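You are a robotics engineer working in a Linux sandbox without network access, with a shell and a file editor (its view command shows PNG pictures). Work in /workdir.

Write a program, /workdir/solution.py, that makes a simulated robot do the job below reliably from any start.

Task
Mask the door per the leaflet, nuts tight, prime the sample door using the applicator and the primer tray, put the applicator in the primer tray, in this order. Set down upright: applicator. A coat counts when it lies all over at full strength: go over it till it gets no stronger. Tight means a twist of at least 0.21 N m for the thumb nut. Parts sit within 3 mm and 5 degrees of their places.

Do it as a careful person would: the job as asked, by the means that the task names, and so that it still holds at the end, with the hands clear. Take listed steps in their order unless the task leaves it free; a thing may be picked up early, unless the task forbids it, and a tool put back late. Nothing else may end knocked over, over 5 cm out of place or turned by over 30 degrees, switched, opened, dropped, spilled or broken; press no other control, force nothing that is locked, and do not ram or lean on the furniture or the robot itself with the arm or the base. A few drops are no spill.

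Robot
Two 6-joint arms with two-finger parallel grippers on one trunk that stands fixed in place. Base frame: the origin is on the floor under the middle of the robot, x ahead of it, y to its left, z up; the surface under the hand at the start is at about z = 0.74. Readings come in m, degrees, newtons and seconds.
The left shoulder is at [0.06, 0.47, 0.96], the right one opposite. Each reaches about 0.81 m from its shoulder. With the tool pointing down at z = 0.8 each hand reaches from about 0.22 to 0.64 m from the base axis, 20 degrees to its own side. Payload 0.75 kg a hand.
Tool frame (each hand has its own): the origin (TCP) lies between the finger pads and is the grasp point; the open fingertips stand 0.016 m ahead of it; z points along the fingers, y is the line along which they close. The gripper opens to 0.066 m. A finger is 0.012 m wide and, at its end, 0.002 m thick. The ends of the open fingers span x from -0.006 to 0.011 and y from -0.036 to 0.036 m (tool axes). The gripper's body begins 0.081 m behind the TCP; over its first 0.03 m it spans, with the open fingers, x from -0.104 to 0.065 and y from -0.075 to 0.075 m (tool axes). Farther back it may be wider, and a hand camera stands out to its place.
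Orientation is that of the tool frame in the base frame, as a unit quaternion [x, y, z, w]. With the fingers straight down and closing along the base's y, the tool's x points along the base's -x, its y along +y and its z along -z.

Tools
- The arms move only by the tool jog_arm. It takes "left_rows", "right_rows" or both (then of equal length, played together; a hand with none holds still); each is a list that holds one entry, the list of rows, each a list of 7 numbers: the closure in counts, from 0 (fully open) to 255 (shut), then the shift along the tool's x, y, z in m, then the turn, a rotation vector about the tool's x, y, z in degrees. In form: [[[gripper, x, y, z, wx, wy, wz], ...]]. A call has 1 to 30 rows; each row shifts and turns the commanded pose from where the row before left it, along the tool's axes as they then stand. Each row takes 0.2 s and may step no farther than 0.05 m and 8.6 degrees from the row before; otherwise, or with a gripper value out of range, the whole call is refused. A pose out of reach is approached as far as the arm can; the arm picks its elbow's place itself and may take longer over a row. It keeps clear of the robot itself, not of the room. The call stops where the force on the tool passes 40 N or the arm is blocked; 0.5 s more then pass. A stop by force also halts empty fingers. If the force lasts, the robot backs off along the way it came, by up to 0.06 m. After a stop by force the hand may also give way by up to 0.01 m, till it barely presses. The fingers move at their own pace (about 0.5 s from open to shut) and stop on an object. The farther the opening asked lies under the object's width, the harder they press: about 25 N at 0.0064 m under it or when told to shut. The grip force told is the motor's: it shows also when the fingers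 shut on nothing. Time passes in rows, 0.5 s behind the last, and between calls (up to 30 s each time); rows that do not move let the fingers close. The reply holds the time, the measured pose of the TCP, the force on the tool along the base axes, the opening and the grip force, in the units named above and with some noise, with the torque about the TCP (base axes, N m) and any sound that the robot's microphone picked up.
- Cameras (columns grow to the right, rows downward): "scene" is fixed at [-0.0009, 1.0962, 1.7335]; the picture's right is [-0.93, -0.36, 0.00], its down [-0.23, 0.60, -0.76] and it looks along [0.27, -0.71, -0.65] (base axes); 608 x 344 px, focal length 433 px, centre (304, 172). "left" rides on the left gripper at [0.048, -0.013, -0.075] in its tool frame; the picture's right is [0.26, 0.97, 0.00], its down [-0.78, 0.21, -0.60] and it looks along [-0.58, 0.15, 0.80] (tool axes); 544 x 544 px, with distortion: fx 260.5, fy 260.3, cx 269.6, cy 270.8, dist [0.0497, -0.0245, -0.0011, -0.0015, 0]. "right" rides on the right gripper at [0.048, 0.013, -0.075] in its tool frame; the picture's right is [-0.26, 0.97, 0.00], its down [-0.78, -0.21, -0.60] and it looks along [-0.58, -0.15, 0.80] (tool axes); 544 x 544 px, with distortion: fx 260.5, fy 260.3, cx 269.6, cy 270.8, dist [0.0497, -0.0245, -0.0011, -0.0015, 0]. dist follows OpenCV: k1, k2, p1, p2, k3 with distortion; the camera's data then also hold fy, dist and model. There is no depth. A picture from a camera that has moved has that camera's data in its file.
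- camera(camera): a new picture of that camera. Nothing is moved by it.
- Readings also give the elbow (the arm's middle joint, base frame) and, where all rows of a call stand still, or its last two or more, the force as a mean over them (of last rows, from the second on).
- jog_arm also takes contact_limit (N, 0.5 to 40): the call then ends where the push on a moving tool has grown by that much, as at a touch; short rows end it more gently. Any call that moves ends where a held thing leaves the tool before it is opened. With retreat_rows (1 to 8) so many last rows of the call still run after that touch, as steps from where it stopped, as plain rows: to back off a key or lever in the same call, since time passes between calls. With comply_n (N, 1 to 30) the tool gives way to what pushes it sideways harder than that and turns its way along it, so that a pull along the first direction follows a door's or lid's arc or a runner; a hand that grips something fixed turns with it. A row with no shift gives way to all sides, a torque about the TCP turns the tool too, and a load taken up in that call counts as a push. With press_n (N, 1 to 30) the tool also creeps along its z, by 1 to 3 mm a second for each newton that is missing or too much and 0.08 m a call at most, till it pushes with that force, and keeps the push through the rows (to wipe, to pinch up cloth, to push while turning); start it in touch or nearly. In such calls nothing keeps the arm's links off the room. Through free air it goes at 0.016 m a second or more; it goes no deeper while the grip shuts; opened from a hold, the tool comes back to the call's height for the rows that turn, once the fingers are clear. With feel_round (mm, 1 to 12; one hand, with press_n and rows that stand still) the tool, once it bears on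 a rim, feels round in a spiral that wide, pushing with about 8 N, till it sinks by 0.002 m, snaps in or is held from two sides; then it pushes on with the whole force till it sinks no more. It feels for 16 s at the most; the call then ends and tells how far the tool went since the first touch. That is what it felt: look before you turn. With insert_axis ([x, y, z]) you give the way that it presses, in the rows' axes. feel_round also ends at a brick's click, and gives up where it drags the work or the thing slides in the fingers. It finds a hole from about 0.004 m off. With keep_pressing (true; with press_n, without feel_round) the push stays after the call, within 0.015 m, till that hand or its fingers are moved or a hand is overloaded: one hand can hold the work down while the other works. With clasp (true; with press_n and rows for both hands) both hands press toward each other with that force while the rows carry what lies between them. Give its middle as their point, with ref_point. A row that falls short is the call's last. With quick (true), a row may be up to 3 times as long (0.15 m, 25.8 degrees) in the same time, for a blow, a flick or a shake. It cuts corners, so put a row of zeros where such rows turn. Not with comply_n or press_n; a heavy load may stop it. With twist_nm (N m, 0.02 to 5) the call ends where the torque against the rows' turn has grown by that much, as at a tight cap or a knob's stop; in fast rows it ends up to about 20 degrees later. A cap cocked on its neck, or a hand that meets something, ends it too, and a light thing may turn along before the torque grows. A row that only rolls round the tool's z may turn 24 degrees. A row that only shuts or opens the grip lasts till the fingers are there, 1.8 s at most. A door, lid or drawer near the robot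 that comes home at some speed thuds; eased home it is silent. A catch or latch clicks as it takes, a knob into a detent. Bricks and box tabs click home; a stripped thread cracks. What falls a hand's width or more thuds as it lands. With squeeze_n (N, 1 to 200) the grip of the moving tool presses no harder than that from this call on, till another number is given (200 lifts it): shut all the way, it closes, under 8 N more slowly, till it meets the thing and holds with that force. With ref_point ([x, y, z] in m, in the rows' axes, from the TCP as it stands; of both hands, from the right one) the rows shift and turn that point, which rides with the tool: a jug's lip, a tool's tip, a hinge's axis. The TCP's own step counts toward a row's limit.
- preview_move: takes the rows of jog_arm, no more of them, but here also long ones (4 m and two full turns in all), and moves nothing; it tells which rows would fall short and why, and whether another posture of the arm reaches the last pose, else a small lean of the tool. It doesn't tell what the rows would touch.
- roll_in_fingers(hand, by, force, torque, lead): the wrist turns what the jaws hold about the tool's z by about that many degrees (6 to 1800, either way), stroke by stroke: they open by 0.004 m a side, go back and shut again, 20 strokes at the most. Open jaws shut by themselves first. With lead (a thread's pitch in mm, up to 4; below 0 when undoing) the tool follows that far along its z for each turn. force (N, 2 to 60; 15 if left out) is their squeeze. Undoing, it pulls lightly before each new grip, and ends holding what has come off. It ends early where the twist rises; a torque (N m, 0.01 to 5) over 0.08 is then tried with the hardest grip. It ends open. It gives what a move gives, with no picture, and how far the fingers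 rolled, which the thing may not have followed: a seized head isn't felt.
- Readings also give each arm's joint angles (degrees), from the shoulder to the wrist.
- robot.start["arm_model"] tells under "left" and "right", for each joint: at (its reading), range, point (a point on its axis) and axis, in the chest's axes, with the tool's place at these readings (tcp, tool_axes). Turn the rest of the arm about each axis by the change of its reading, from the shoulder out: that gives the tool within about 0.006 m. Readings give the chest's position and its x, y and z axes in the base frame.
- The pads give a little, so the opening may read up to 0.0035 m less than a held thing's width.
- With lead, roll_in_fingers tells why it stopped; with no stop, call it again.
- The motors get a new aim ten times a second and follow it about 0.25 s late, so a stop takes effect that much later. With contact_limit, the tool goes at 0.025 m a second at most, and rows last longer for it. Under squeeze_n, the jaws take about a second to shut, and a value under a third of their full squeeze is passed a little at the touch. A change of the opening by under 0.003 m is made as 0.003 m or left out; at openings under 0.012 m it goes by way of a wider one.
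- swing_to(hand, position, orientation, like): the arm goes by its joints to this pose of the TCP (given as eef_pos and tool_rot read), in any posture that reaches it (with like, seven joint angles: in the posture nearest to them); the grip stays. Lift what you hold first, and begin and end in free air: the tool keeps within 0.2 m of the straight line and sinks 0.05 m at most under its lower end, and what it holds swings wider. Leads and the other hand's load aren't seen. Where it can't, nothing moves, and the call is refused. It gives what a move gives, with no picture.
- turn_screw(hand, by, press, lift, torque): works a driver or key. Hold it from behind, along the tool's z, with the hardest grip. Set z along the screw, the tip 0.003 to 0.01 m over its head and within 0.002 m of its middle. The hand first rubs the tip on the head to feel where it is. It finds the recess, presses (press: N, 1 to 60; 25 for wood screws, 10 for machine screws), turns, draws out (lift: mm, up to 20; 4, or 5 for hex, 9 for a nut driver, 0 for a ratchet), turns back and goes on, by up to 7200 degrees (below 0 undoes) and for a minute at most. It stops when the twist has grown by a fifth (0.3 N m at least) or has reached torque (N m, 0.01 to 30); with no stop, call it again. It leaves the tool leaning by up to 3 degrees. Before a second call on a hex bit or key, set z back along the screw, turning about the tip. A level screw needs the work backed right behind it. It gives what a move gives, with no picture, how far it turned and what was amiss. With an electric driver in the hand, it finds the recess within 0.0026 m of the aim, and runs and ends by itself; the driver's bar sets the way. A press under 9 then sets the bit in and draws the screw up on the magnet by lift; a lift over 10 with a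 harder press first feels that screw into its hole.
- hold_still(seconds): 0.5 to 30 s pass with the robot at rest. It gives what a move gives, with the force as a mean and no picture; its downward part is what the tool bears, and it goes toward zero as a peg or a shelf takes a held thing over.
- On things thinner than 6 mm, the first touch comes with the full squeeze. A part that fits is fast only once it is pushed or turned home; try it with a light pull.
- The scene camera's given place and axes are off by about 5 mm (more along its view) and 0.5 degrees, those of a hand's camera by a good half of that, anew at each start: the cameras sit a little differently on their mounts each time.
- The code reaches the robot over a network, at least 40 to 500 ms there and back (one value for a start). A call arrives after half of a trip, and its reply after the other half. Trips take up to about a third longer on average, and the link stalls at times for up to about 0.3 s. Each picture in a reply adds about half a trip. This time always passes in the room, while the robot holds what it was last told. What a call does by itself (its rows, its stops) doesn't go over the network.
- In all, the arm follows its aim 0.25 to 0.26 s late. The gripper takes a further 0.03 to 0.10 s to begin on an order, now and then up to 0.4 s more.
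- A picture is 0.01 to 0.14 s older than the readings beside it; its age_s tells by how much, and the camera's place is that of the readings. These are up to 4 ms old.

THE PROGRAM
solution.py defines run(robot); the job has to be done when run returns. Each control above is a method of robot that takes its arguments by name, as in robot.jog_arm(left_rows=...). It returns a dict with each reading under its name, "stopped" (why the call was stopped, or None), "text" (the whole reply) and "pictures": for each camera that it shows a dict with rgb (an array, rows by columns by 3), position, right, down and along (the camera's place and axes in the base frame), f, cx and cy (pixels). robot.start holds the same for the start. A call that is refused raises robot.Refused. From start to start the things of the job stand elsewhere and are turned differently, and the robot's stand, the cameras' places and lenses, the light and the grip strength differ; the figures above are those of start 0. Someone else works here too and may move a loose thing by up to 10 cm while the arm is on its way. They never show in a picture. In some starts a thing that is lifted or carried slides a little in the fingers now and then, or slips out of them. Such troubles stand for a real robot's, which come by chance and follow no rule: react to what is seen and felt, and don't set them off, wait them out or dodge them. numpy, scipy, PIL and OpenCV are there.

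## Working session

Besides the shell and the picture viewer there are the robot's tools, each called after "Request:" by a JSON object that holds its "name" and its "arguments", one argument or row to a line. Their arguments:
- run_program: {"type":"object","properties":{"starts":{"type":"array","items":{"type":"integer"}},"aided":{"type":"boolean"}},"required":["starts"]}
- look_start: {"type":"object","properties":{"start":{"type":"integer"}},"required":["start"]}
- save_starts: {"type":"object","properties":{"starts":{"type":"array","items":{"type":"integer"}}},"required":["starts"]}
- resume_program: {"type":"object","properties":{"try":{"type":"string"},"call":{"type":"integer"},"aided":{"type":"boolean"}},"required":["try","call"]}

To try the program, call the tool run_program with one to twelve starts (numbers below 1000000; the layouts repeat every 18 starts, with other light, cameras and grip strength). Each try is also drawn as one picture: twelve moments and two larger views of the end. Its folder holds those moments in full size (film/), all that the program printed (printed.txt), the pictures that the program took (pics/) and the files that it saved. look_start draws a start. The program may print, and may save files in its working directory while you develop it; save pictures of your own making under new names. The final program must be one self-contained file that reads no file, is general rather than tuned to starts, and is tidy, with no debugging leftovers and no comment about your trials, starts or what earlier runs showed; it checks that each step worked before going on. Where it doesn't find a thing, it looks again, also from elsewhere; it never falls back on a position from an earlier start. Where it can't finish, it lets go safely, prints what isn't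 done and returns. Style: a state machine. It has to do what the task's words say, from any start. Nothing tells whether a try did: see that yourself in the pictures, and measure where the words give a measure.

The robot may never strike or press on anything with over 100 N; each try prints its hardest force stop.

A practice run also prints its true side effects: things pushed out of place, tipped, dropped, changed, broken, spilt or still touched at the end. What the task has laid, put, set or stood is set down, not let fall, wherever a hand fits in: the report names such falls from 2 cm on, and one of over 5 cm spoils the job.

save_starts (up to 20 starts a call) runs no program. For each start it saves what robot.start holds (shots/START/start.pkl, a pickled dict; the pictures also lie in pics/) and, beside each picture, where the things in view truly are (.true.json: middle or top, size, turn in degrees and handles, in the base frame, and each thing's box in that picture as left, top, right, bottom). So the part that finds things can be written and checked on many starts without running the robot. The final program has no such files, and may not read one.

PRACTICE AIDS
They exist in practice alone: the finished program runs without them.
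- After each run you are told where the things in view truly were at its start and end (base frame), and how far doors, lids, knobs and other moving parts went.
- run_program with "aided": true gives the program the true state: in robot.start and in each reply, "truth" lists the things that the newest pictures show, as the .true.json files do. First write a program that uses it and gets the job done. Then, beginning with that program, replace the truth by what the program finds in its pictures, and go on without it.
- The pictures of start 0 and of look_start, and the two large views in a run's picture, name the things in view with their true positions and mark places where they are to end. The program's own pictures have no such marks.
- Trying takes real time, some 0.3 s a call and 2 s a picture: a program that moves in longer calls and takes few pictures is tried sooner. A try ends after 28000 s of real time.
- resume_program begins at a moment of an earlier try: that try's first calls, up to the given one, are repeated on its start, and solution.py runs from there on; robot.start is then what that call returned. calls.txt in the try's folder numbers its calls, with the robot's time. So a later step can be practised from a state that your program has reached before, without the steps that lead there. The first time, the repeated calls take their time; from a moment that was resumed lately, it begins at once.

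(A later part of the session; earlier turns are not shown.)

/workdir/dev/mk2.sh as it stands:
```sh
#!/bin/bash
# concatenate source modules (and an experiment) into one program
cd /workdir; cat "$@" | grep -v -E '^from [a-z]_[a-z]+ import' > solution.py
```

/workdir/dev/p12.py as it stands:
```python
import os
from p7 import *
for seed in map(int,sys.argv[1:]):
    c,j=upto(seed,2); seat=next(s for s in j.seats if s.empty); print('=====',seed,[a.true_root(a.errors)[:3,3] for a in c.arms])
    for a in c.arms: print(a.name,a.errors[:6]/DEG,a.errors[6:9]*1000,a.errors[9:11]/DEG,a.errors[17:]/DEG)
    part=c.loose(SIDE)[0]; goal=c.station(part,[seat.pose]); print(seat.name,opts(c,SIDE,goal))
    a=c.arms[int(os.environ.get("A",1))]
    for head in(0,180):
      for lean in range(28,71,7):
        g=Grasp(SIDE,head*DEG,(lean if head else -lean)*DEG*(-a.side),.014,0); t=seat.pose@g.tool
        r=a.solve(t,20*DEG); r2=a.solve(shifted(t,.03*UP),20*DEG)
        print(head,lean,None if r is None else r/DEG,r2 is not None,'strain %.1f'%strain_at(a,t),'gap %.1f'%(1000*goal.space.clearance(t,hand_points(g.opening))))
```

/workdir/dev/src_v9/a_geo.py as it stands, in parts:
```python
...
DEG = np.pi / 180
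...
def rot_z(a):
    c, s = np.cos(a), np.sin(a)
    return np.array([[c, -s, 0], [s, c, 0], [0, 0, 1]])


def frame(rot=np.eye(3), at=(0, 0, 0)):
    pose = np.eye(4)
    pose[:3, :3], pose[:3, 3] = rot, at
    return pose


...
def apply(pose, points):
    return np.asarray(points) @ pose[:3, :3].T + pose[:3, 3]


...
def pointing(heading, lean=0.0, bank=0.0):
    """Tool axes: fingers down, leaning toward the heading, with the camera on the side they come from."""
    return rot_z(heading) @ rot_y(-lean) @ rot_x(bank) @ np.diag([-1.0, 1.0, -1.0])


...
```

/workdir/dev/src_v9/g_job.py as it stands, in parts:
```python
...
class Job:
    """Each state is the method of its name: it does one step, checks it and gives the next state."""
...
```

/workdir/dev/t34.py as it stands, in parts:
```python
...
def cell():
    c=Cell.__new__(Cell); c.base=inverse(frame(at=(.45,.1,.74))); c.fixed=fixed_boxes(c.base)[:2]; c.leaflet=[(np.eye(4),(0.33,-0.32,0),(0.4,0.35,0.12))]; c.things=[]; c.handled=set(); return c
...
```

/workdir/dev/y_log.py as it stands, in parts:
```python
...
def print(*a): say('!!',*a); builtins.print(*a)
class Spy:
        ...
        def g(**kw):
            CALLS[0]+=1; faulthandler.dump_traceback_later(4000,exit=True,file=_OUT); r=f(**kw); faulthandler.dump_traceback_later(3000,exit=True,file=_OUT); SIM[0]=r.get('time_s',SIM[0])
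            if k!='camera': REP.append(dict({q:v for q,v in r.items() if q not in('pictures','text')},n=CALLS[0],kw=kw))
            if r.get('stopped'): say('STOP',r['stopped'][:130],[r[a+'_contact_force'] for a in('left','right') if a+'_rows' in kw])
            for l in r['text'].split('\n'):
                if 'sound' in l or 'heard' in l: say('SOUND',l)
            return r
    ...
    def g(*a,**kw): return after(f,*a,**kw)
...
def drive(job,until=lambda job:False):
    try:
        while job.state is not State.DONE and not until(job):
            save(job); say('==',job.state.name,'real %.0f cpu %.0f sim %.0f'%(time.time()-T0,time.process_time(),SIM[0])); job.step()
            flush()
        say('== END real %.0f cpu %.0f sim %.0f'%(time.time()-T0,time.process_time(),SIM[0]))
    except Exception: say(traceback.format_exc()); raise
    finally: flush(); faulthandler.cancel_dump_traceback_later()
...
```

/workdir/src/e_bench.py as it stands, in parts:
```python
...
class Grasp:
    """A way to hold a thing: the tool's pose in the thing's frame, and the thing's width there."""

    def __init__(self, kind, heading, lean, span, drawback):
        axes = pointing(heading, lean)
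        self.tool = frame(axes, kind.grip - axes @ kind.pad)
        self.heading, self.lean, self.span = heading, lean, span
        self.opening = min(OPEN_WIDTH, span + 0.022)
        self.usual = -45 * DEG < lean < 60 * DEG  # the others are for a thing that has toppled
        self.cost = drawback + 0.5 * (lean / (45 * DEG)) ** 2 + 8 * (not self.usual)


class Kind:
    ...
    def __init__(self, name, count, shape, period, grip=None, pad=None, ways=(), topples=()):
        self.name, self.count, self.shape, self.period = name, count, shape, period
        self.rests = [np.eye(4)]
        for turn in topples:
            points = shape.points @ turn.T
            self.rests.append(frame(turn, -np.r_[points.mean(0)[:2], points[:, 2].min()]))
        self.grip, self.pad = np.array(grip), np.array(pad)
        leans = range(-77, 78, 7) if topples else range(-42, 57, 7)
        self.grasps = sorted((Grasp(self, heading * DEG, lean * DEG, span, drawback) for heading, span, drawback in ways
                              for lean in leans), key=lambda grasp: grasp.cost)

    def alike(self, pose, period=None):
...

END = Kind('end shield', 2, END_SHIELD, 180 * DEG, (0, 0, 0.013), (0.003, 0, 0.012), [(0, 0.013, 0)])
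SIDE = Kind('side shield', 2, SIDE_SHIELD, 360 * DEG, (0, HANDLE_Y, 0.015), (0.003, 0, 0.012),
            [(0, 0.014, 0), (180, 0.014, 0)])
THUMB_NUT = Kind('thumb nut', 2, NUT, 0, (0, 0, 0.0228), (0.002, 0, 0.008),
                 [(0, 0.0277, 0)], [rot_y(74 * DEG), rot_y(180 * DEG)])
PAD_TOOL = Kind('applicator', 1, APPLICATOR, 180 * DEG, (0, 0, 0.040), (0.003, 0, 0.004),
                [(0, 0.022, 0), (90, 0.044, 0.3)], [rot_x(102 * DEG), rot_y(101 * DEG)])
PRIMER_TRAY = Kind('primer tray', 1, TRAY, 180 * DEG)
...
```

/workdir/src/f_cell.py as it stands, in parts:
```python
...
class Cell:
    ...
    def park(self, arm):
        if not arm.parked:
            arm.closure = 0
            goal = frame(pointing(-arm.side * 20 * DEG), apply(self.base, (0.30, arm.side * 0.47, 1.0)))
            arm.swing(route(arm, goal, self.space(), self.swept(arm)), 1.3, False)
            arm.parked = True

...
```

```bash
cd /workdir && grep -c ' ok ' /tmp/p4b.txt; grep -A1 BAD /tmp/p4b.txt | cut -c1-200; python3 - <<'E'
p='src/e_bench.py'; s=open(p).read()
s=s.replace('''    """A way to hold a thing: the tool's pose in the thing's frame, and the thing's width there."""

    def __init__(self, kind, heading, lean, span, drawback):
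        axes = pointing(heading, lean)
        self.tool = frame(axes, kind.grip - axes @ kind.pad)
        self.heading, self.lean, self.span = heading, lean, span
''','''    """A way to hold a thing: the tool's pose in the thing's frame, and the thing's width there.

    To gain reach, it may lie short of the grip point, on the side that the fingers come from.
    """

    def __init__(self, kind, lean, heading, span, drawback=0.0, short=0.0):
        axes = pointing(heading, lean)
        self.tool = frame(axes, kind.grip - axes @ kind.pad - np.sign(lean) * short * rot_z(heading)[:, 0])
        self.heading, self.lean, self.span = heading, lean, span
''')
s=s.replace('''        self.grasps = sorted((Grasp(self, heading * DEG, lean * DEG, span, drawback) for heading, span, drawback in ways
                              for lean in leans), key=lambda grasp: grasp.cost)
''','''        self.grasps = sorted((Grasp(self, lean * DEG, *way) for way in ways for lean in leans), key=lambda g: g.cost)
''')
s=s.replace("[(0, 0.013, 0)])","[(0, 0.013)])").replace("            [(0, 0.014, 0), (180, 0.014, 0)])","            [(0, 0.014), (np.pi, 0.014), (0, 0.014, 2.2, 0.018), (np.pi, 0.014, 2.2, 0.018)])")
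s=s.replace("[(0, 0.0277, 0)], [rot_y","[(0, 0.0277)], [rot_y").replace("[(0, 0.022, 0), (90, 0.044, 0.3)]","[(0, 0.022), (90 * DEG, 0.044, 0.3)]")
open(p,'w').write(s)
E
sed -n 1,50p src/e_bench.py; cd dev;  sed -i 's/Grasp(SIDE,head\*DEG,(lean if head else -lean)\*DEG\*(-a.side),.014,0)/Grasp(SIDE,(lean if head else -lean)*DEG*(-a.side),head*DEG,.014,0,float(os.environ.get("S",0)))/' p12.py; S=0.018 python3 p12.py 71 | cut -c1-150; python3 p4.py - 71 92 18 22 51
```

```text
97
71 door 0.495 -0.02 BAD MOUNT: the side shield cannot be brought to its place @ fetch < mount < one seen 1 e:L21 e:R14 2s 
      e(0.52 0.16 3) s(0.44 0.30 -2) s(0.55 0.48 -104) e(0.57 -0.31 -122) p(0.69 -0.35 161) a(0.60 -0.44 162) t(0.38 -0.21 0) t(0.40 -0.51 0) [5. 1. 2. 2. 2. 4. 5. 1.]
--
92 door 0.495 -0.02 BAD MOUNT: the side shield cannot be brought to its place @ fetch < mount < one seen 1 e:L14 e:R14 2s 
      e(0.43 0.15 4) s(0.44 0.26 -5) s(0.51 0.45 65) e(0.47 -0.31 -90) p(0.64 -0.50 -179) a(0.35 -0.24 159) t(0.77 -0.41 0) t(0.35 -0.48 0) [3. 2. 2. 3. 2. 4. 1. 1.]
from d_arm import *


# ---------------------------------------------------------------- things and the room between them

class Grasp:
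    """A way to hold a thing: the tool's pose in the thing's frame, and the thing's width there.

    To gain reach, it may lie short of the grip point, on the side that the fingers come from.
    """

    def __init__(self, kind, lean, heading, span, drawback=0.0, short=0.0):
        axes = pointing(heading, lean)
        self.tool = frame(axes, kind.grip - axes @ kind.pad - np.sign(lean) * short * rot_z(heading)[:, 0])
        self.heading, self.lean, self.span = heading, lean, span
        self.opening = min(OPEN_WIDTH, span + 0.022)
        self.usual = -45 * DEG < lean < 60 * DEG  # the others are for a thing that has toppled
        self.cost = drawback + 0.5 * (lean / (45 * DEG)) ** 2 + 8 * (not self.usual)


class Kind:
    """A sort of thing. The pad point of the fingers goes to its grip point; it looks the same after a period.

    When it falls, it may topple by one of the given turns.
    """

    def __init__(self, name, count, shape, period, grip=None, pad=None, ways=(), topples=()):
        self.name, self.count, self.shape, self.period = name, count, shape, period
        self.rests = [np.eye(4)]
        for turn in topples:
            points = shape.points @ turn.T
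            self.rests.append(frame(turn, -np.r_[points.mean(0)[:2], points[:, 2].min()]))
        self.grip, self.pad = np.array(grip), np.array(pad)
        leans = range(-77, 78, 7) if topples else range(-42, 57, 7)
        self.grasps = sorted((Grasp(self, lean * DEG, *way) for way in ways for lean in leans), key=lambda g: g.cost)

    def alike(self, pose, period=None):
        """This pose turned about its upright by each number of periods."""
        return [pose @ frame(rot_z(turn)) for turn in np.arange(0, 359 * DEG, period or self.period or 20 * DEG)]


END = Kind('end shield', 2, END_SHIELD, 180 * DEG, (0, 0, 0.013), (0.003, 0, 0.012), [(0, 0.013)])
SIDE = Kind('side shield', 2, SIDE_SHIELD, 360 * DEG, (0, HANDLE_Y, 0.015), (0.003, 0, 0.012),
            [(0, 0.014), (np.pi, 0.014), (0, 0.014, 2.2, 0.018), (np.pi, 0.014, 2.2, 0.018)])
THUMB_NUT = Kind('thumb nut', 2, NUT, 0, (0, 0, 0.0228), (0.002, 0, 0.008),
                 [(0, 0.0277)], [rot_y(74 * DEG), rot_y(180 * DEG)])
PAD_TOOL = Kind('applicator', 1, APPLICATOR, 180 * DEG, (0, 0, 0.040), (0.003, 0, 0.004),
                [(0, 0.022), (90 * DEG, 0.044, 0.3)], [rot_x(102 * DEG), rot_y(101 * DEG)])
PRIMER_TRAY = Kind('primer tray', 1, TRAY, 180 * DEG)
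KINDS = (SIDE, END, PRIMER_TRAY, PAD_TOOL, THUMB_NUT)
===== 71 [array([-0.443,  0.488,  0.22 ]), array([-0.449, -0.448,  0.226])]
left [-0.855 -0.35   0.062  2.896 -1.879 -0.451] [-7.558 -2.139  0.088] [-0.007  0.543] [ 0.     0.004 -0.14  -0.2   -0.037  0.   ]
right [-0.008 -0.417  0.233 -0.976 -3.33   0.857] [-13.631   2.113   5.832] [-0.614  0.903] [-0.    -0.012 -0.173 -0.098 -0.074  0.   ]
far side shield r-42/0:3.8 r42/180:4.1 r49/180:3.2
0 28 None False strain inf gap 8.7
0 35 [ 30.883  68.958  32.054  34.416  66.728 108.822] True strain inf gap 8.3
0 42 [29.207 66.394 40.489 44.59  61.313 99.331] True strain 3.7 gap 8.0
0 49 [27.666 65.735 45.622 55.313 58.813 89.532] True strain 3.1 gap 7.8
0 56 [26.299 66.318 48.715 65.934 58.567 80.038] True strain 3.4 gap 1.3
0 63 [25.144 67.894 50.173 75.826 60.116 71.545] True strain 4.6 gap -15.1
0 70 [24.232 70.336 50.137 84.642 62.98  64.517] True strain inf gap -30.7
180 28 None False strain inf gap 8.7
180 35 [ 31.287  70.038  29.201  33.845  67.997 -69.726] True strain inf gap 8.3
180 42 [ 29.586  66.775  38.914  44.018  61.935 -79.391] True strain 4.0 gap 8.0
180 49 [ 28.009  65.763  44.639  54.77   59.114 -89.298] True strain 3.2 gap 7.8
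180 56 [ 26.598  66.088  48.153  65.475  58.659 -98.944] True strain 3.3 gap -0.5
180 63 [  25.391   67.448   49.971   75.488   60.076 -107.634] True strain 4.2 gap -10.0
180 70 [  24.42    69.697   50.277   84.431   62.873 -114.883] True strain inf gap -15.7
71 door 0.495 -0.02 ok seen 1 e:L21 e:R14 s:L-42 s:R49 s:L-28 t:R42 t:R-14 turnr45 turnr210 a:R49 15s 
92 door 0.495 -0.02 ok seen 1 e:L14 e:R14 s:L-42 s:R49 s:L-21 t:R42 t:R49 turnr49 turnr210 a:R-28 a:R49 22s 
18 door 0.495 -0.02 ok seen 1 e:L-14 e:R7 s:L-42 s:R49 s:L-21 t:R42 t:R-21 turnr40 turnr210 a:R14 a:R49 15s 
22 door 0.495 0.03 ok seen 1 e:L14 e:R14 s:L42 s:L7 t:R49 t:R21 turnl49 turnl210 a:R-28 a:L49 a:R-28 17s 
51 door 0.495 0.03 ok seen 1 e:L7 e:R-14 s:L-42 s:L-14 t:R49 t:R21 turnl40 turnl210 a:R-35 a:L49 a:R28 17s 
```

```bash
cd /workdir && pkill -f p4.py; cat > dev/e61.py <<'E'
def run(robot):
    off=lambda g: abs(apply(g.tool,SIDE.pad)[0])>0.01
    A=int(robot.start['pictures']['scene']['rgb'].sum())%2
    SIDE.grasps=[g for g in SIDE.grasps if (off(g) if A else not off(g) and abs(g.lean)<36*DEG)]
    if A:
        for g in SIDE.grasps: g.cost-=2.2
    print('variant','off-centre' if A else 'stretch')
    job=Job(Spy(robot)); drive(job,lambda j: not j.seats[3].empty)
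    print('max q1',np.max([[r[h+'_joint angles'][1] for h in('left','right')] for r in REP],0))
    for a in job.cell.arms: job.cell.park(a)
E
dev/mk2.sh src/[a-g]_*.py dev/y_log.py dev/e61.py; cd dev; N=1 nohup nice python3 p4.py 100 400 > /tmp/p4c.txt 2>&1 &
```

```text
(no output)
```

Request:
{"name": "run_program", "arguments": {
  "starts": [180,198,216,234,188,206,224,242,191,209,227,245],
  "aided": true
}}

```text
start 180: the program ran to its end; ended at 448 s after 187 calls; force stops 0; side effects: none; picture: runs/054_start180/film.png
truly, at the start (base frame, m): end shield middle [0.543, 0.163, 0.75], turned -96.0 degrees; side shield middle [0.487, 0.269, 0.751], turned 2.0 degrees; end shield middle [0.571, -0.238, 0.75], turned 97.0 degrees; side shield middle [0.445, 0.459, 0.751], turned 103.0 degrees; thumb nut middle [0.608, -0.453, 0.754], turned -11.0 degrees; thumb nut middle [0.522, -0.396, 0.754], turned -41.0 degrees; applicator middle [0.334, -0.049, 0.769], turned 97.0 degrees; sample door middle [0.495, -0.02, 0.761], turned -90.0 degrees; primer tray middle [0.356, -0.283, 0.749], turned 86.0 degrees; mask tray top [0.356, -0.283, 0.744], turned 86.0 degrees
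truly, at the end (base frame, m): end shield middle [0.494, 0.08, 0.781], turned -90.0 degrees; side shield middle [0.579, -0.02, 0.781], turned -90.0 degrees; end shield middle [0.495, -0.12, 0.781], turned 90.0 degrees; side shield middle [0.412, -0.021, 0.781], turned 90.0 degrees; thumb nut middle [0.608, -0.453, 0.754], turned -11.0 degrees; thumb nut middle [0.522, -0.396, 0.754], turned -41.0 degrees; applicator middle [0.334, -0.049, 0.769], turned 97.0 degrees; sample door middle [0.495, -0.02, 0.761], turned -90.0 degrees; primer tray middle [0.356, -0.283, 0.749], turned 86.0 degrees; mask tray top [0.356, -0.283, 0.744], turned 86.0 degrees
variant off-centre
max q1 [59.6 61.9]

start 198: the program ran to its end; ended at 526 s after 187 calls; force stops 0; side effects: none; picture: runs/054_start198/film.png
truly, at the start (base frame, m): end shield middle [0.543, 0.163, 0.75], turned -96.0 degrees; side shield middle [0.487, 0.269, 0.751], turned 2.0 degrees; end shield middle [0.571, -0.238, 0.75], turned 97.0 degrees; side shield middle [0.445, 0.459, 0.751], turned 103.0 degrees; thumb nut middle [0.608, -0.453, 0.754], turned -11.0 degrees; thumb nut middle [0.522, -0.396, 0.754], turned -41.0 degrees; applicator middle [0.334, -0.049, 0.769], turned 97.0 degrees; sample door middle [0.495, -0.02, 0.761], turned -90.0 degrees; primer tray middle [0.356, -0.283, 0.749], turned 86.0 degrees; mask tray top [0.356, -0.283, 0.744], turned 86.0 degrees
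truly, at the end (base frame, m): end shield middle [0.495, 0.079, 0.781], turned -90.0 degrees; side shield middle [0.579, -0.02, 0.781], turned -90.0 degrees; end shield middle [0.495, -0.12, 0.781], turned 90.0 degrees; side shield middle [0.412, -0.021, 0.781], turned 90.0 degrees; thumb nut middle [0.608, -0.453, 0.754], turned -11.0 degrees; thumb nut middle [0.522, -0.396, 0.754], turned -41.0 degrees; applicator middle [0.334, -0.049, 0.769], turned 97.0 degrees; sample door middle [0.495, -0.02, 0.761], turned -90.0 degrees; primer tray middle [0.356, -0.283, 0.749], turned 86.0 degrees; mask tray top [0.356, -0.283, 0.744], turned 86.0 degrees
variant off-centre
max q1 [52.3 62.3]

start 216: the program ran to its end; ended at 572 s after 272 calls; force stops 6, the hardest at 40 N; side effects: none; picture: runs/054_start216/film.png
truly, at the start (base frame, m): end shield middle [0.543, 0.163, 0.75], turned -96.0 degrees; side shield middle [0.487, 0.269, 0.751], turned 2.0 degrees; end shield middle [0.571, -0.238, 0.75], turned 97.0 degrees; side shield middle [0.445, 0.459, 0.751], turned 103.0 degrees; thumb nut middle [0.608, -0.453, 0.754], turned -11.0 degrees; thumb nut middle [0.522, -0.396, 0.754], turned -41.0 degrees; applicator middle [0.334, -0.049, 0.769], turned 97.0 degrees; sample door middle [0.495, -0.02, 0.761], turned -90.0 degrees; primer tray middle [0.356, -0.283, 0.749], turned 86.0 degrees; mask tray top [0.356, -0.283, 0.744], turned 86.0 degrees
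truly, at the end (base frame, m): end shield middle [0.495, 0.08, 0.781], turned -90.0 degrees; side shield middle [0.579, -0.019, 0.781], turned -90.0 degrees; end shield middle [0.494, -0.12, 0.781], turned 90.0 degrees; side shield middle [0.412, -0.021, 0.781], turned 90.0 degrees; thumb nut middle [0.608, -0.453, 0.754], turned -11.0 degrees; thumb nut middle [0.522, -0.396, 0.754], turned -41.0 degrees; applicator middle [0.334, -0.049, 0.769], turned 97.0 degrees; sample door middle [0.495, -0.02, 0.761], turned -90.0 degrees; primer tray middle [0.356, -0.283, 0.749], turned 86.0 degrees; mask tray top [0.356, -0.283, 0.744], turned 86.0 degrees
variant stretch
mount: the far side shield does not go onto its posts
max q1 [57.6 69.6]

start 234: the program ran to its end; ended at 450 s after 186 calls; force stops 1, the hardest at 40 N; side effects: none; picture: runs/054_start234/film.png
truly, at the start (base frame, m): end shield middle [0.543, 0.163, 0.75], turned -96.0 degrees; side shield middle [0.487, 0.269, 0.751], turned 2.0 degrees; end shield middle [0.571, -0.238, 0.75], turned 97.0 degrees; side shield middle [0.445, 0.459, 0.751], turned 103.0 degrees; thumb nut middle [0.608, -0.453, 0.754], turned -11.0 degrees; thumb nut middle [0.522, -0.396, 0.754], turned -41.0 degrees; applicator middle [0.334, -0.049, 0.769], turned 97.0 degrees; sample door middle [0.495, -0.02, 0.761], turned -90.0 degrees; primer tray middle [0.356, -0.283, 0.749], turned 86.0 degrees; mask tray top [0.356, -0.283, 0.744], turned 86.0 degrees
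truly, at the end (base frame, m): end shield middle [0.494, 0.08, 0.781], turned -90.0 degrees; side shield middle [0.579, -0.019, 0.781], turned -90.0 degrees; end shield middle [0.495, -0.12, 0.781], turned 90.0 degrees; side shield middle [0.412, -0.02, 0.781], turned 90.0 degrees; thumb nut middle [0.608, -0.453, 0.754], turned -11.0 degrees; thumb nut middle [0.522, -0.396, 0.754], turned -41.0 degrees; applicator middle [0.334, -0.049, 0.769], turned 97.0 degrees; sample door middle [0.495, -0.02, 0.761], turned -90.0 degrees; primer tray middle [0.356, -0.283, 0.749], turned 86.0 degrees; mask tray top [0.356, -0.283, 0.744], turned 86.0 degrees
variant stretch
max q1 [56.2 68.2]

start 188: the program ran to its end; ended at 384 s after 164 calls; force stops 1, the hardest at 40 N; side effects: none; picture: runs/054_start188/film.png
truly, at the start (base frame, m): end shield middle [0.58, 0.229, 0.75], turned -92.0 degrees; side shield middle [0.443, 0.337, 0.751], turned 8.0 degrees; end shield middle [0.478, -0.176, 0.75], turned -82.0 degrees; side shield middle [0.514, 0.522, 0.751], turned -176.0 degrees; thumb nut middle [0.404, -0.412, 0.754], turned -160.0 degrees; thumb nut middle [0.462, -0.271, 0.754], turned -46.0 degrees; applicator middle [0.497, -0.4, 0.769], turned -87.0 degrees; sample door middle [0.495, 0.03, 0.761], turned -90.0 degrees; primer tray middle [0.655, -0.4, 0.749], turned 41.0 degrees; mask tray top [0.655, -0.4, 0.744], turned 41.0 degrees
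truly, at the end (base frame, m): end shield middle [0.494, 0.13, 0.781], turned -90.0 degrees; side shield middle [0.579, 0.031, 0.781], turned -90.0 degrees; end shield middle [0.495, -0.07, 0.781], turned -90.0 degrees; side shield middle [0.412, 0.03, 0.781], turned 90.0 degrees; thumb nut middle [0.404, -0.412, 0.754], turned -160.0 degrees; thumb nut middle [0.462, -0.271, 0.754], turned -46.0 degrees; applicator middle [0.497, -0.4, 0.769], turned -87.0 degrees; sample door middle [0.495, 0.03, 0.761], turned -90.0 degrees; primer tray middle [0.655, -0.4, 0.749], turned 41.0 degrees; mask tray top [0.655, -0.4, 0.744], turned 41.0 degrees
variant stretch
max q1 [66.  59.2]

start 206: the program ran to its end; ended at 402 s after 161 calls; force stops 1, the hardest at 40 N; side effects: none; picture: runs/054_start206/film.png
truly, at the start (base frame, m): end shield middle [0.58, 0.229, 0.75], turned -92.0 degrees; side shield middle [0.443, 0.337, 0.751], turned 8.0 degrees; end shield middle [0.478, -0.176, 0.75], turned -82.0 degrees; side shield middle [0.514, 0.522, 0.751], turned -176.0 degrees; thumb nut middle [0.404, -0.412, 0.754], turned -160.0 degrees; thumb nut middle [0.462, -0.271, 0.754], turned -46.0 degrees; applicator middle [0.497, -0.4, 0.769], turned -87.0 degrees; sample door middle [0.495, 0.03, 0.761], turned -90.0 degrees; primer tray middle [0.655, -0.4, 0.749], turned 41.0 degrees; mask tray top [0.655, -0.4, 0.744], turned 41.0 degrees
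truly, at the end (base frame, m): end shield middle [0.495, 0.129, 0.781], turned -90.0 degrees; side shield middle [0.578, 0.029, 0.781], turned -90.0 degrees; end shield middle [0.495, -0.069, 0.781], turned -90.0 degrees; side shield middle [0.412, 0.029, 0.781], turned 90.0 degrees; thumb nut middle [0.404, -0.412, 0.754], turned -160.0 degrees; thumb nut middle [0.462, -0.271, 0.754], turned -46.0 degrees; applicator middle [0.497, -0.4, 0.769], turned -87.0 degrees; sample door middle [0.495, 0.03, 0.761], turned -90.0 degrees; primer tray middle [0.655, -0.4, 0.749], turned 41.0 degrees; mask tray top [0.655, -0.4, 0.744], turned 41.0 degrees
variant off-centre
max q1 [60.2 60.2]

start 224: the program ran to its end; ended at 644 s after 239 calls; force stops 0; side effects: none; picture: runs/054_start224/film.png
truly, at the start (base frame, m): end shield middle [0.58, 0.229, 0.75], turned -92.0 degrees; side shield middle [0.443, 0.337, 0.751], turned 8.0 degrees; end shield middle [0.478, -0.176, 0.75], turned -82.0 degrees; side shield middle [0.514, 0.522, 0.751], turned -176.0 degrees; thumb nut middle [0.404, -0.412, 0.754], turned -160.0 degrees; thumb nut middle [0.462, -0.271, 0.754], turned -46.0 degrees; applicator middle [0.497, -0.4, 0.769], turned -87.0 degrees; sample door middle [0.495, 0.03, 0.761], turned -90.0 degrees; primer tray middle [0.655, -0.4, 0.749], turned 41.0 degrees; mask tray top [0.655, -0.4, 0.744], turned 41.0 degrees
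truly, at the end (base frame, m): end shield middle [0.495, 0.13, 0.781], turned -90.0 degrees; side shield middle [0.579, 0.029, 0.781], turned -90.0 degrees; end shield middle [0.494, -0.071, 0.781], turned -90.0 degrees; side shield middle [0.411, 0.029, 0.781], turned 90.0 degrees; thumb nut middle [0.404, -0.412, 0.754], turned -160.0 degrees; thumb nut middle [0.462, -0.271, 0.754], turned -46.0 degrees; applicator middle [0.497, -0.4, 0.769], turned -87.0 degrees; sample door middle [0.495, 0.03, 0.761], turned -90.0 degrees; primer tray middle [0.655, -0.4, 0.749], turned 41.0 degrees; mask tray top [0.655, -0.4, 0.744], turned 41.0 degrees
variant off-centre
mount: the left arm was stopped: stopped in row 6 (left hand): the held thing left the tool; the commanded pose is now the measured one
mount: the left arm was stopped: stopped in row 6 (left hand): the held thing left the tool; the commanded pose is now the measured one
max q1 [61.5 58.8]

start 242: the program ran to its end; ended at 770 s after 295 calls; force stops 6, the hardest at 40 N; side effects: none; picture: runs/054_start242/film.png
truly, at the start (base frame, m): end shield middle [0.58, 0.229, 0.75], turned -92.0 degrees; side shield middle [0.443, 0.337, 0.751], turned 8.0 degrees; end shield middle [0.478, -0.176, 0.75], turned -82.0 degrees; side shield middle [0.514, 0.522, 0.751], turned -176.0 degrees; thumb nut middle [0.404, -0.412, 0.754], turned -160.0 degrees; thumb nut middle [0.462, -0.271, 0.754], turned -46.0 degrees; applicator middle [0.497, -0.4, 0.769], turned -87.0 degrees; sample door middle [0.495, 0.03, 0.761], turned -90.0 degrees; primer tray middle [0.655, -0.4, 0.749], turned 41.0 degrees; mask tray top [0.655, -0.4, 0.744], turned 41.0 degrees
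truly, at the end (base frame, m): end shield middle [0.494, 0.13, 0.781], turned -90.0 degrees; side shield middle [0.579, 0.029, 0.781], turned -90.0 degrees; end shield middle [0.495, -0.069, 0.781], turned -90.0 degrees; side shield middle [0.412, 0.029, 0.781], turned 90.0 degrees; thumb nut middle [0.404, -0.412, 0.754], turned -160.0 degrees; thumb nut middle [0.462, -0.271, 0.754], turned -46.0 degrees; applicator middle [0.497, -0.4, 0.769], turned -87.0 degrees; sample door middle [0.495, 0.03, 0.761], turned -90.0 degrees; primer tray middle [0.655, -0.4, 0.749], turned 41.0 degrees; mask tray top [0.655, -0.4, 0.744], turned 41.0 degrees
variant stretch
mount: the end shield is not where it was
mount: the left arm was stopped: stopped in row 6 (left hand): the force on the tool passed its limit at 40 N (the readings are from after the stop); the commanded pose is now the measured one
recover: the left arm was stopped: stopped in row 11 (left hand): the force on the tool passed its limit at 40 N (the readings are from after the stop); the commanded pose is now the measured one
recover: the left arm was stopped: stopped in row 9 (left hand): the force on the tool passed its limit at 40 N (the readings are from after the stop); the commanded pose is now the measured one
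recover: the left arm was stopped: stopped in row 10 (left hand): the force on the tool passed its limit at 40 N (the readings are from after the stop); the commanded pose is now the measured one
recover: the left arm was stopped: stopped in row 8 (left hand): the force on the tool passed its limit at 40 N (the readings are from after the stop); the commanded pose is now the measured one
mount: the left arm was stopped: stopped in row 19 (left hand): the held thing left the tool; the commanded pose is now the measured one
max q1 [65.2 56.4]

start 191: the program ran to its end; ended at 405 s after 168 calls; force stops 0; side effects: none; picture: runs/054_start191/film.png
truly, at the start (base frame, m): end shield middle [0.499, 0.224, 0.75], turned -97.0 degrees; side shield middle [0.552, 0.329, 0.751], turned 2.0 degrees; end shield middle [0.461, -0.17, 0.75], turned -101.0 degrees; side shield middle [0.583, 0.531, 0.751], turned -2.0 degrees; thumb nut middle [0.603, -0.262, 0.754], turned 112.0 degrees; thumb nut middle [0.607, -0.381, 0.754], turned 3.0 degrees; applicator middle [0.362, -0.284, 0.769], turned -123.0 degrees; sample door middle [0.495, 0.03, 0.761], turned -90.0 degrees; primer tray middle [0.489, -0.316, 0.749], turned 88.0 degrees; mask tray top [0.489, -0.316, 0.744], turned 88.0 degrees
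truly, at the end (base frame, m): end shield middle [0.495, 0.13, 0.781], turned -90.0 degrees; side shield middle [0.579, 0.031, 0.781], turned -90.0 degrees; end shield middle [0.495, -0.07, 0.781], turned -90.0 degrees; side shield middle [0.412, 0.03, 0.781], turned 90.0 degrees; thumb nut middle [0.603, -0.262, 0.754], turned 112.0 degrees; thumb nut middle [0.607, -0.381, 0.754], turned 3.0 degrees; applicator middle [0.362, -0.284, 0.769], turned -123.0 degrees; sample door middle [0.495, 0.03, 0.761], turned -90.0 degrees; primer tray middle [0.489, -0.316, 0.749], turned 88.0 degrees; mask tray top [0.489, -0.316, 0.744], turned 88.0 degrees
variant off-centre
max q1 [61.  57.5]

start 209: the program ran to its end; ended at 481 s after 202 calls; force stops 2, the hardest at 40 N; side effects: none; picture: runs/054_start209/film.png
truly, at the start (base frame, m): end shield middle [0.5, 0.224, 0.75], turned -97.0 degrees; side shield middle [0.552, 0.328, 0.751], turned 2.0 degrees; end shield middle [0.461, -0.17, 0.75], turned -101.0 degrees; side shield middle [0.584, 0.53, 0.751], turned -2.0 degrees; thumb nut middle [0.603, -0.262, 0.754], turned 112.0 degrees; thumb nut middle [0.607, -0.382, 0.754], turned 3.0 degrees; applicator middle [0.362, -0.284, 0.769], turned -123.0 degrees; sample door middle [0.495, 0.03, 0.761], turned -90.0 degrees; primer tray middle [0.489, -0.316, 0.749], turned 88.0 degrees; mask tray top [0.489, -0.316, 0.744], turned 88.0 degrees
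truly, at the end (base frame, m): end shield middle [0.494, 0.13, 0.781], turned -90.0 degrees; side shield middle [0.578, 0.031, 0.781], turned -90.0 degrees; end shield middle [0.495, -0.07, 0.781], turned -90.0 degrees; side shield middle [0.412, 0.029, 0.781], turned 90.0 degrees; thumb nut middle [0.603, -0.262, 0.754], turned 112.0 degrees; thumb nut middle [0.607, -0.382, 0.754], turned 3.0 degrees; applicator middle [0.362, -0.284, 0.769], turned -123.0 degrees; sample door middle [0.495, 0.03, 0.761], turned -90.0 degrees; primer tray middle [0.489, -0.316, 0.749], turned 88.0 degrees; mask tray top [0.489, -0.316, 0.744], turned 88.0 degrees
variant stretch
mount: the end shield is not where it was
max q1 [66.9 57.1]

start 227: the program ran to its end; ended at 457 s after 193 calls; force stops 0; side effects: none; picture: runs/054_start227/film.png
truly, at the start (base frame, m): end shield middle [0.5, 0.224, 0.75], turned -97.0 degrees; side shield middle [0.552, 0.328, 0.751], turned 2.0 degrees; end shield middle [0.461, -0.17, 0.75], turned -101.0 degrees; side shield middle [0.584, 0.53, 0.751], turned -2.0 degrees; thumb nut middle [0.603, -0.262, 0.754], turned 112.0 degrees; thumb nut middle [0.607, -0.382, 0.754], turned 3.0 degrees; applicator middle [0.362, -0.284, 0.769], turned -123.0 degrees; sample door middle [0.495, 0.03, 0.761], turned -90.0 degrees; primer tray middle [0.489, -0.316, 0.749], turned 88.0 degrees; mask tray top [0.489, -0.316, 0.744], turned 88.0 degrees
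truly, at the end (base frame, m): end shield middle [0.494, 0.13, 0.781], turned -90.0 degrees; side shield middle [0.578, 0.031, 0.781], turned -90.0 degrees; end shield middle [0.495, -0.069, 0.781], turned -90.0 degrees; side shield middle [0.412, 0.029, 0.781], turned 90.0 degrees; thumb nut middle [0.603, -0.262, 0.754], turned 112.0 degrees; thumb nut middle [0.607, -0.382, 0.754], turned 3.0 degrees; applicator middle [0.362, -0.284, 0.769], turned -123.0 degrees; sample door middle [0.495, 0.03, 0.761], turned -90.0 degrees; primer tray middle [0.489, -0.316, 0.749], turned 88.0 degrees; mask tray top [0.489, -0.316, 0.744], turned 88.0 degrees
variant off-centre
mount: the end shield is not where it was
max q1 [60.7 59.6]

start 245: the program ran to its end; ended at 517 s after 231 calls; force stops 3, the hardest at 40 N; side effects: none; picture: runs/054_start245/film.png
truly, at the start (base frame, m): end shield middle [0.5, 0.224, 0.75], turned -97.0 degrees; side shield middle [0.552, 0.328, 0.751], turned 2.0 degrees; end shield middle [0.461, -0.17, 0.75], turned -101.0 degrees; side shield middle [0.584, 0.53, 0.751], turned -2.0 degrees; thumb nut middle [0.603, -0.262, 0.754], turned 112.0 degrees; thumb nut middle [0.607, -0.382, 0.754], turned 3.0 degrees; applicator middle [0.362, -0.284, 0.769], turned -123.0 degrees; sample door middle [0.495, 0.03, 0.761], turned -90.0 degrees; primer tray middle [0.489, -0.316, 0.749], turned 88.0 degrees; mask tray top [0.489, -0.316, 0.744], turned 88.0 degrees
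truly, at the end (base frame, m): end shield middle [0.495, 0.13, 0.781], turned -90.0 degrees; side shield middle [0.579, 0.029, 0.781], turned -90.0 degrees; end shield middle [0.494, -0.07, 0.781], turned -90.0 degrees; side shield middle [0.411, 0.029, 0.781], turned 90.0 degrees; thumb nut middle [0.603, -0.262, 0.754], turned 112.0 degrees; thumb nut middle [0.607, -0.382, 0.754], turned 3.0 degrees; applicator middle [0.362, -0.284, 0.769], turned -123.0 degrees; sample door middle [0.495, 0.03, 0.761], turned -90.0 degrees; primer tray middle [0.489, -0.316, 0.749], turned 88.0 degrees; mask tray top [0.489, -0.316, 0.744], turned 88.0 degrees
variant off-centre
mount: the end shield is not where it was
mount: the left arm was stopped: stopped in row 3 (left hand): the force on the tool passed its limit at 40 N (the readings are from after the stop); the commanded pose is now the measured one
max q1 [61.9 59.7]
```

```bash
cd /workdir/runs; for s in 242 245 224; do echo "######## $s"; awk '/take side/{f=1} f' 054_start$s/out.txt | grep -v -E "locate|check" | cut -c1-190 | head -75; done
```

```text
######## 242
 143 take side shield left lean -35 head 180 at [-51.94 307.05   0.14] 8
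 153   hold [-0.11 -0.46  0.33  0.19 -0.05  0.37] True 78 0.95 -1.00 w 0.013 at [-54.17 308.68  25.25]
 153   miss [-1.06  0.03  1.07 -0.52  0.39 -0.16] grip 24.5
 157   hold [-0.41  0.04  4.33 -0.5   0.52  0.17] True 76 0.88 -1.00 w 0.013 at [82.41 -2.19 64.91]
 158 STOP stopped in row 6 (left hand): the force on the tool passed its limit at 40 N (the readings are from after the stop); the commanded [[-23.8, 14.4, -1.7]]
 158 !! mount: the left arm was stopped: stopped in row 6 (left hand): the force on the tool passed its limit at 40 N (the readings are from after the stop); the commanded pose is now the me
 158 == RECOVER real 542 cpu 68 sim 412
 160   hold [ 0.53  0.25  0.61 -1.24  0.59  0.69] True 79 0.86 -1.00 w 0.013 at [78.41 -0.58 67.2 ]
 161 STOP stopped in row 11 (left hand): the force on the tool passed its limit at 40 N (the readings are from after the stop); the commande [[16.1, -11.1, 3.9]]
 161 !! recover: the left arm was stopped: stopped in row 11 (left hand): the force on the tool passed its limit at 40 N (the readings are from after the stop); the commanded pose is now the
 161 == RECOVER real 551 cpu 69 sim 420
 163   hold [-0.31 -0.02  0.08  0.4  -0.14  0.07] True 71 0.77 -1.00 w 0.013 at [ 65.25  10.75 174.53]
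 164 STOP stopped in row 9 (left hand): the force on the tool passed its limit at 40 N (the readings are from after the stop); the commanded [[-28.9, 19.7, -7.7]]
 164 !! recover: the left arm was stopped: stopped in row 9 (left hand): the force on the tool passed its limit at 40 N (the readings are from after the stop); the commanded pose is now the 
 164 == RECOVER real 558 cpu 70 sim 428
 166   hold [-0.13  0.01  0.09  0.27 -0.16  0.05] True 65 0.71 -1.00 w 0.013 at [ 61.17  22.71 192.45]
 167 STOP stopped in row 10 (left hand): the force on the tool passed its limit at 40 N (the readings are from after the stop); the commande [[-26.0, 18.1, -7.1]]
 167 !! recover: the left arm was stopped: stopped in row 10 (left hand): the force on the tool passed its limit at 40 N (the readings are from after the stop); the commanded pose is now the
 167 == RECOVER real 566 cpu 71 sim 435
 169   hold [ 0.01 -0.08 -0.22 -0.3   0.22 -0.43] True 86 0.95 -1.00 w 0.013 at [ 55.84  34.68 212.3 ]
 170 STOP stopped in row 8 (left hand): the force on the tool passed its limit at 40 N (the readings are from after the stop); the commanded [[-26.5, 18.5, -9.3]]
 170 !! recover: the left arm was stopped: stopped in row 8 (left hand): the force on the tool passed its limit at 40 N (the readings are from after the stop); the commanded pose is now the 
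 170 == RECOVER real 572 cpu 71 sim 442
 172   hold [ 0.09  0.01 -0.09  0.1  -0.02 -0.  ] True 80 0.90 -1.00 w 0.013 at [ 50.22  44.66 223.32]
 175   hold [ 0.65 -0.13  3.66  0.4   1.27 -0.42] True 86 0.96 -1.00 w 0.013 at [-50.98 263.94  26.41]
 177   hold [ 0.21 -0.02  0.   -0.25  0.   -0.19] True 81 0.94 -1.00 w 0.013 at [-50.76 262.46  13.52]
 177 set_down [-50. 260.   0.] 30
 178   release at [-49.03 259.24  -0.54]
 181 == SURVEY real 597 cpu 73 sim 472
 206 stock complete True side  19 493 -1 -176 tilt 0 | side  -49 258 0 29 tilt 0 | prime 160 -431 -1 41 tilt 0 | appli 1 -431 0 93 tilt 0 | thumb -90 -442 2 0 tilt 0 | thumb -32 -300 0 0 til
 206 == MOUNT real 648 cpu 86 sim 515
 206 take side shield left lean -35 head 180 at [-49.13 258.96   0.08] 30
 215   hold [-0.57 -0.64 -0.03  0.72  0.06  0.49] True 81 0.96 -1.00 w 0.013 at [-50.79 260.99  27.48]
 215   miss [-0.08  0.1   2.19 -0.64 -0.14  0.15] grip 24.5
 219   hold [ 0.47  0.02  2.81 -0.23  1.08 -0.08] True 61 0.71 -1.00 w 0.013 at [83.09 -1.28 65.44]
 221   hold [ 0.02 -0.04 -0.09 -0.13 -0.04 -0.08] True 73 0.85 -1.00 w 0.013 at [84.57  1.65 55.31]
 225   unsettled [-0.08 -0.07  1.84  0.18 -0.12 -0.11]
 226 STOP stopped in row 9 (left hand): the force on the tool passed its limit at 40 N (the readings are from after the stop); the commanded [[-22.9, 13.5, -1.5]]
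 227   hold [ 0.61 -0.18 -0.09 -0.06  0.14 -0.17] True 62 0.72 -1.00 w 0.013 at [82.33  0.07 44.16]
 229   hold [-0.7   0.03 -0.37  0.49 -0.2   0.47] True 69 0.81 -1.00 w 0.013 at [83.75 -0.74 30.58]
 229   release at [83.75 -0.74 30.58]
 233   sits True [ 0.08 -0.98  1.17  0.42 -0.98  1.33  0.75 -0.98  1.49] 107 0.63 -1.00
 233 == MOUNT real 696 cpu 88 sim 597
 233 take side shield left lean 7 head 180 at [ 19.7  493.18  -1.12] -176
 240   hold [ 0.57 -0.57  0.49  0.16  0.07 -0.01] True 69 0.92 -1.00 w 0.013 at [ 15.68 491.97  25.24]
 240   miss [-1.02 -0.39  3.27 -0.17  0.47  0.19] grip 25.2
 241 STOP stopped in row 19 (left hand): the held thing left the tool; the commanded pose is now the measured one [[2.4, -2.5, 0.5]]
 241 !! mount: the left arm was stopped: stopped in row 19 (left hand): the held thing left the tool; the commanded pose is now the measured one
 241 == RECOVER real 710 cpu 89 sim 622
 243 == SURVEY real 712 cpu 89 sim 628
 268 stock complete True side  -11 173 30 120 tilt 14 | prime 160 -431 0 41 tilt 0 | appli 1 -430 1 93 tilt 1 | thumb -32 -300 0 0 tilt 0 | thumb -90 -442 0 0 tilt 0
 268 == MOUNT real 769 cpu 120 sim 668
 268 take side shield left lean 14 head 180 at [-11.65 173.14  30.18] 121
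 278   hold [-1.79 -1.07  1.56  0.39 -0.7  -0.25] True 61 0.73 -1.00 w 0.013 at [-16.38 174.63  57.68]
 278   miss [ 2.04 -0.99  1.12 -0.3  -0.39  0.22] grip 25.2
 280   hold [ 0.29  0.25 -0.63 -0.59 -0.64 -0.03] True 32 0.43 -1.00 w 0.013 at [-83.48   0.74  69.43]
 282   hold [-0.02 -0.02  0.01 -0.35  0.01  0.08] True 32 0.43 -1.00 w 0.013 at [-85.05   0.84  51.85]
 286   unsettled [ 0.55 -0.29 -1.42 -0.05  0.3   0.07]
 288   hold [-1.37  0.46  0.62  0.63  0.01 -0.45] True 44 0.59 -1.00 w 0.013 at [-83.59  -0.26  40.16]
 290   hold [ 0.04  0.23  0.37 -0.12 -0.83  0.22] True 45 0.59 -1.00 w 0.013 at [-83.33  -0.73  31.8 ]
 290   release at [-83.33  -0.73  31.8 ]
 294   sits True [-0.48 -0.23  2.11 -0.02 -0.23  2.11  0.45 -0.23  2.11] 86 0.60 -1.00
 294 == END real 823 cpu 125 sim 764
 294 !! max q1 [65.2 56.4]
######## 245
 148 take side shield left lean 49 head 0 at [ 57.75 299.25  -1.1 ] 2
 158   hold [-2.49 -0.19  3.22 -0.47 -0.16  0.72] True 66 0.88 -1.00 w 0.014 at [ 58.79 300.96  25.21]
 158   miss [-3.76  0.11  0.31 -0.79  0.54 -0.46] grip 22.8
 161   hold [ 0.13 -0.03  0.12  0.05  0.15  0.03] True 44 0.55 -1.00 w 0.014 at [84.67  0.26 69.44]
 163   hold [-0.16 -0.08 -0.13  0.06 -0.16  0.06] True 53 0.71 -1.00 w 0.014 at [83.82  2.37 51.49]
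 167   hold [-0.42  0.16 -0.37  0.12  0.19  0.15] True 51 0.67 -1.00 w 0.014 at [86.18 -1.5  51.35]
 169   hold [-0.06 -0.02 -0.05  0.01 -0.08  0.01] True 51 0.71 -1.00 w 0.014 at [85.05 -1.89 53.1 ]
 173   unsettled [ 1.88  0.17 -0.19  0.31  0.98  0.26]
 174 STOP stopped in row 23 (left hand): the force on the tool passed its limit at 40 N (the readings are from after the stop); the commande [[-19.5, 8.9, 0.5]]
 175   hold [-0.26 -0.43  0.33  0.87 -0.34  0.74] True 51 0.72 -1.00 w 0.014 at [82.21 -3.56 47.28]
 176 STOP stopped in row 3 (left hand): the force on the tool passed its limit at 40 N (the readings are from after the stop); the commanded [[-7.3, 4.2, -0.9]]
 176 !! mount: the left arm was stopped: stopped in row 3 (left hand): the force on the tool passed its limit at 40 N (the readings are from after the stop); the commanded pose is now the me
 176 == RECOVER real 542 cpu 70 sim 401
 177 STOP stopped in row 4 (left hand): the force on the tool passed its limit at 40 N (the readings are from after the stop); the commanded [[-18.9, 9.5, -0.1]]
 181   release at [83.58 -6.27 31.52]
 183 == SURVEY real 554 cpu 70 sim 417
 208 stock complete True side  89 502 -2 -1 tilt 1 | side  83 0 29 -90 tilt 1 | prime -6 -345 -1 87 tilt 0 | appli -133 -314 0 57 tilt 0 | thumb 112 -412 0 0 tilt 0 | thumb 108 -292 0 0 tilt
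 208 == MOUNT real 597 cpu 81 sim 451
 208 take side shield left lean -7 head 0 at [ 89.19 502.08  -2.33] -2
 216   hold [-0.09 -0.6  -0.13 -0.28 -0.05  0.16] True 63 0.94 -1.00 w 0.014 at [ 85.94 501.27  26.82]
 216   miss [ 1.05 -0.38  2.12  0.4  -0.11  0.33] grip 22.9
 219   hold [-0.12  0.02  0.07 -0.21 -0.02 -0.09] True 62 0.93 -1.00 w 0.014 at [-83.57   0.59  67.94]
 221   hold [-0.14  0.02  0.14 -0.28 -0.02 -0.06] True 62 0.93 -1.00 w 0.014 at [-84.2    0.98  52.14]
 224   hold [ 0.55 -0.05 -0.5   0.74  0.03 -0.  ] True 64 0.96 -1.00 w 0.014 at [-84.54   1.15  43.88]
 226   hold [-0.4   0.34 -0.47 -0.41 -0.17  0.24] True 62 0.93 -1.00 w 0.014 at [-84.19  -0.3   31.49]
 226   release at [-84.19  -0.3   31.49]
 230   sits True [-0.38 -0.41  1.76 -0.23 -0.41  1.47 -0.07 -0.41  1.18] 159 0.92 -1.00
 230 == END real 635 cpu 83 sim 511
 230 !! max q1 [61.9 59.7]
######## 224
 155 take side shield left lean -42 head 180 at [-51.7  306.57   0.31] 8
 164 STOP stopped in row 6 (left hand): the held thing left the tool; the commanded pose is now the measured one [[-0.7, 3.2, 1.8]]
 164 !! mount: the left arm was stopped: stopped in row 6 (left hand): the held thing left the tool; the commanded pose is now the measured one
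 164 == RECOVER real 539 cpu 66 sim 435
 166 == SURVEY real 542 cpu 66 sim 441
 191 stock complete True side  20 493 0 -176 tilt 0 | side  -53 311 0 6 tilt 0 | prime 160 -431 -1 41 tilt 0 | appli 2 -431 0 93 tilt 0 | thumb -90 -442 0 0 tilt 0 | thumb -32 -300 0 0 tilt 
 191 == MOUNT real 591 cpu 79 sim 487
 191 take side shield left lean -42 head 180 at [-53.23 311.02   0.76] 7
 200   hold [-0.26 -0.44 -0.1   0.45  0.11  0.38] True 89 0.96 -1.00 w 0.013 at [-53.47 313.15  26.66]
 200   miss [ 1.43 -0.26  2.39 -0.98  0.07  0.5 ] grip 32.9
 204   hold [-0.04  0.01  0.01  0.22 -0.01 -0.  ] True 79 0.86 -1.00 w 0.013 at [87.13  3.03 70.41]
 206   hold [-0.03  0.03 -0.01  0.14  0.01  0.1 ] True 87 0.95 -1.00 w 0.013 at [82.99 -1.34 52.86]
 211   hold [ 0.3  -0.07  0.06 -0.34  0.09 -0.24] True 85 0.92 -1.00 w 0.013 at [83.1  -0.11 40.05]
 213   hold [-0.24 -0.04 -0.23  0.34 -0.05  0.17] True 80 0.87 -1.00 w 0.013 at [84.27 -0.16 31.6 ]
 213   release at [84.27 -0.16 31.6 ]
 217   sits True [ 0.64 -0.33  1.05  0.66 -0.33  0.99  0.69 -0.33  0.94] 148 0.80 -1.00
 217 == MOUNT real 650 cpu 81 sim 578
 217 take side shield left lean 7 head 180 at [ 20.04 493.4   -0.12] -176
 225   hold [ 0.42 -0.44 -0.1  -0.15 -0.02  0.08] True 81 0.93 -1.00 w 0.013 at [ 16.45 492.84  28.04]
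 225   miss [-1.16 -0.75  0.97  0.11  0.41  0.06] grip 32.9
 227   hold [ 0.03  0.05 -0.    0.03  0.    0.03] True 79 0.94 -1.00 w 0.013 at [-84.17  -1.2   67.62]
 229   hold [-0.   -0.02  0.01 -0.06  0.01  0.05] True 81 0.93 -1.00 w 0.013 at [-85.32   0.4   53.8 ]
 232   hold [-0.02  0.03  0.03  0.1   0.01  0.05] True 81 0.98 -1.00 w 0.013 at [-84.51   0.98  41.55]
 234   hold [ 0.3  -0.08 -0.07  0.2   0.21  0.08] True 80 0.96 -1.00 w 0.013 at [-83.65  -0.52  31.05]
 234   release at [-83.65  -0.52  31.05]
 238   sits True [-0.72 -0.39  1.47 -0.29 -0.39  1.3   0.15 -0.39  1.14] 130 0.84 -1.00
 238 == END real 689 cpu 83 sim 637
 238 !! max q1 [61.5 58.8]
```

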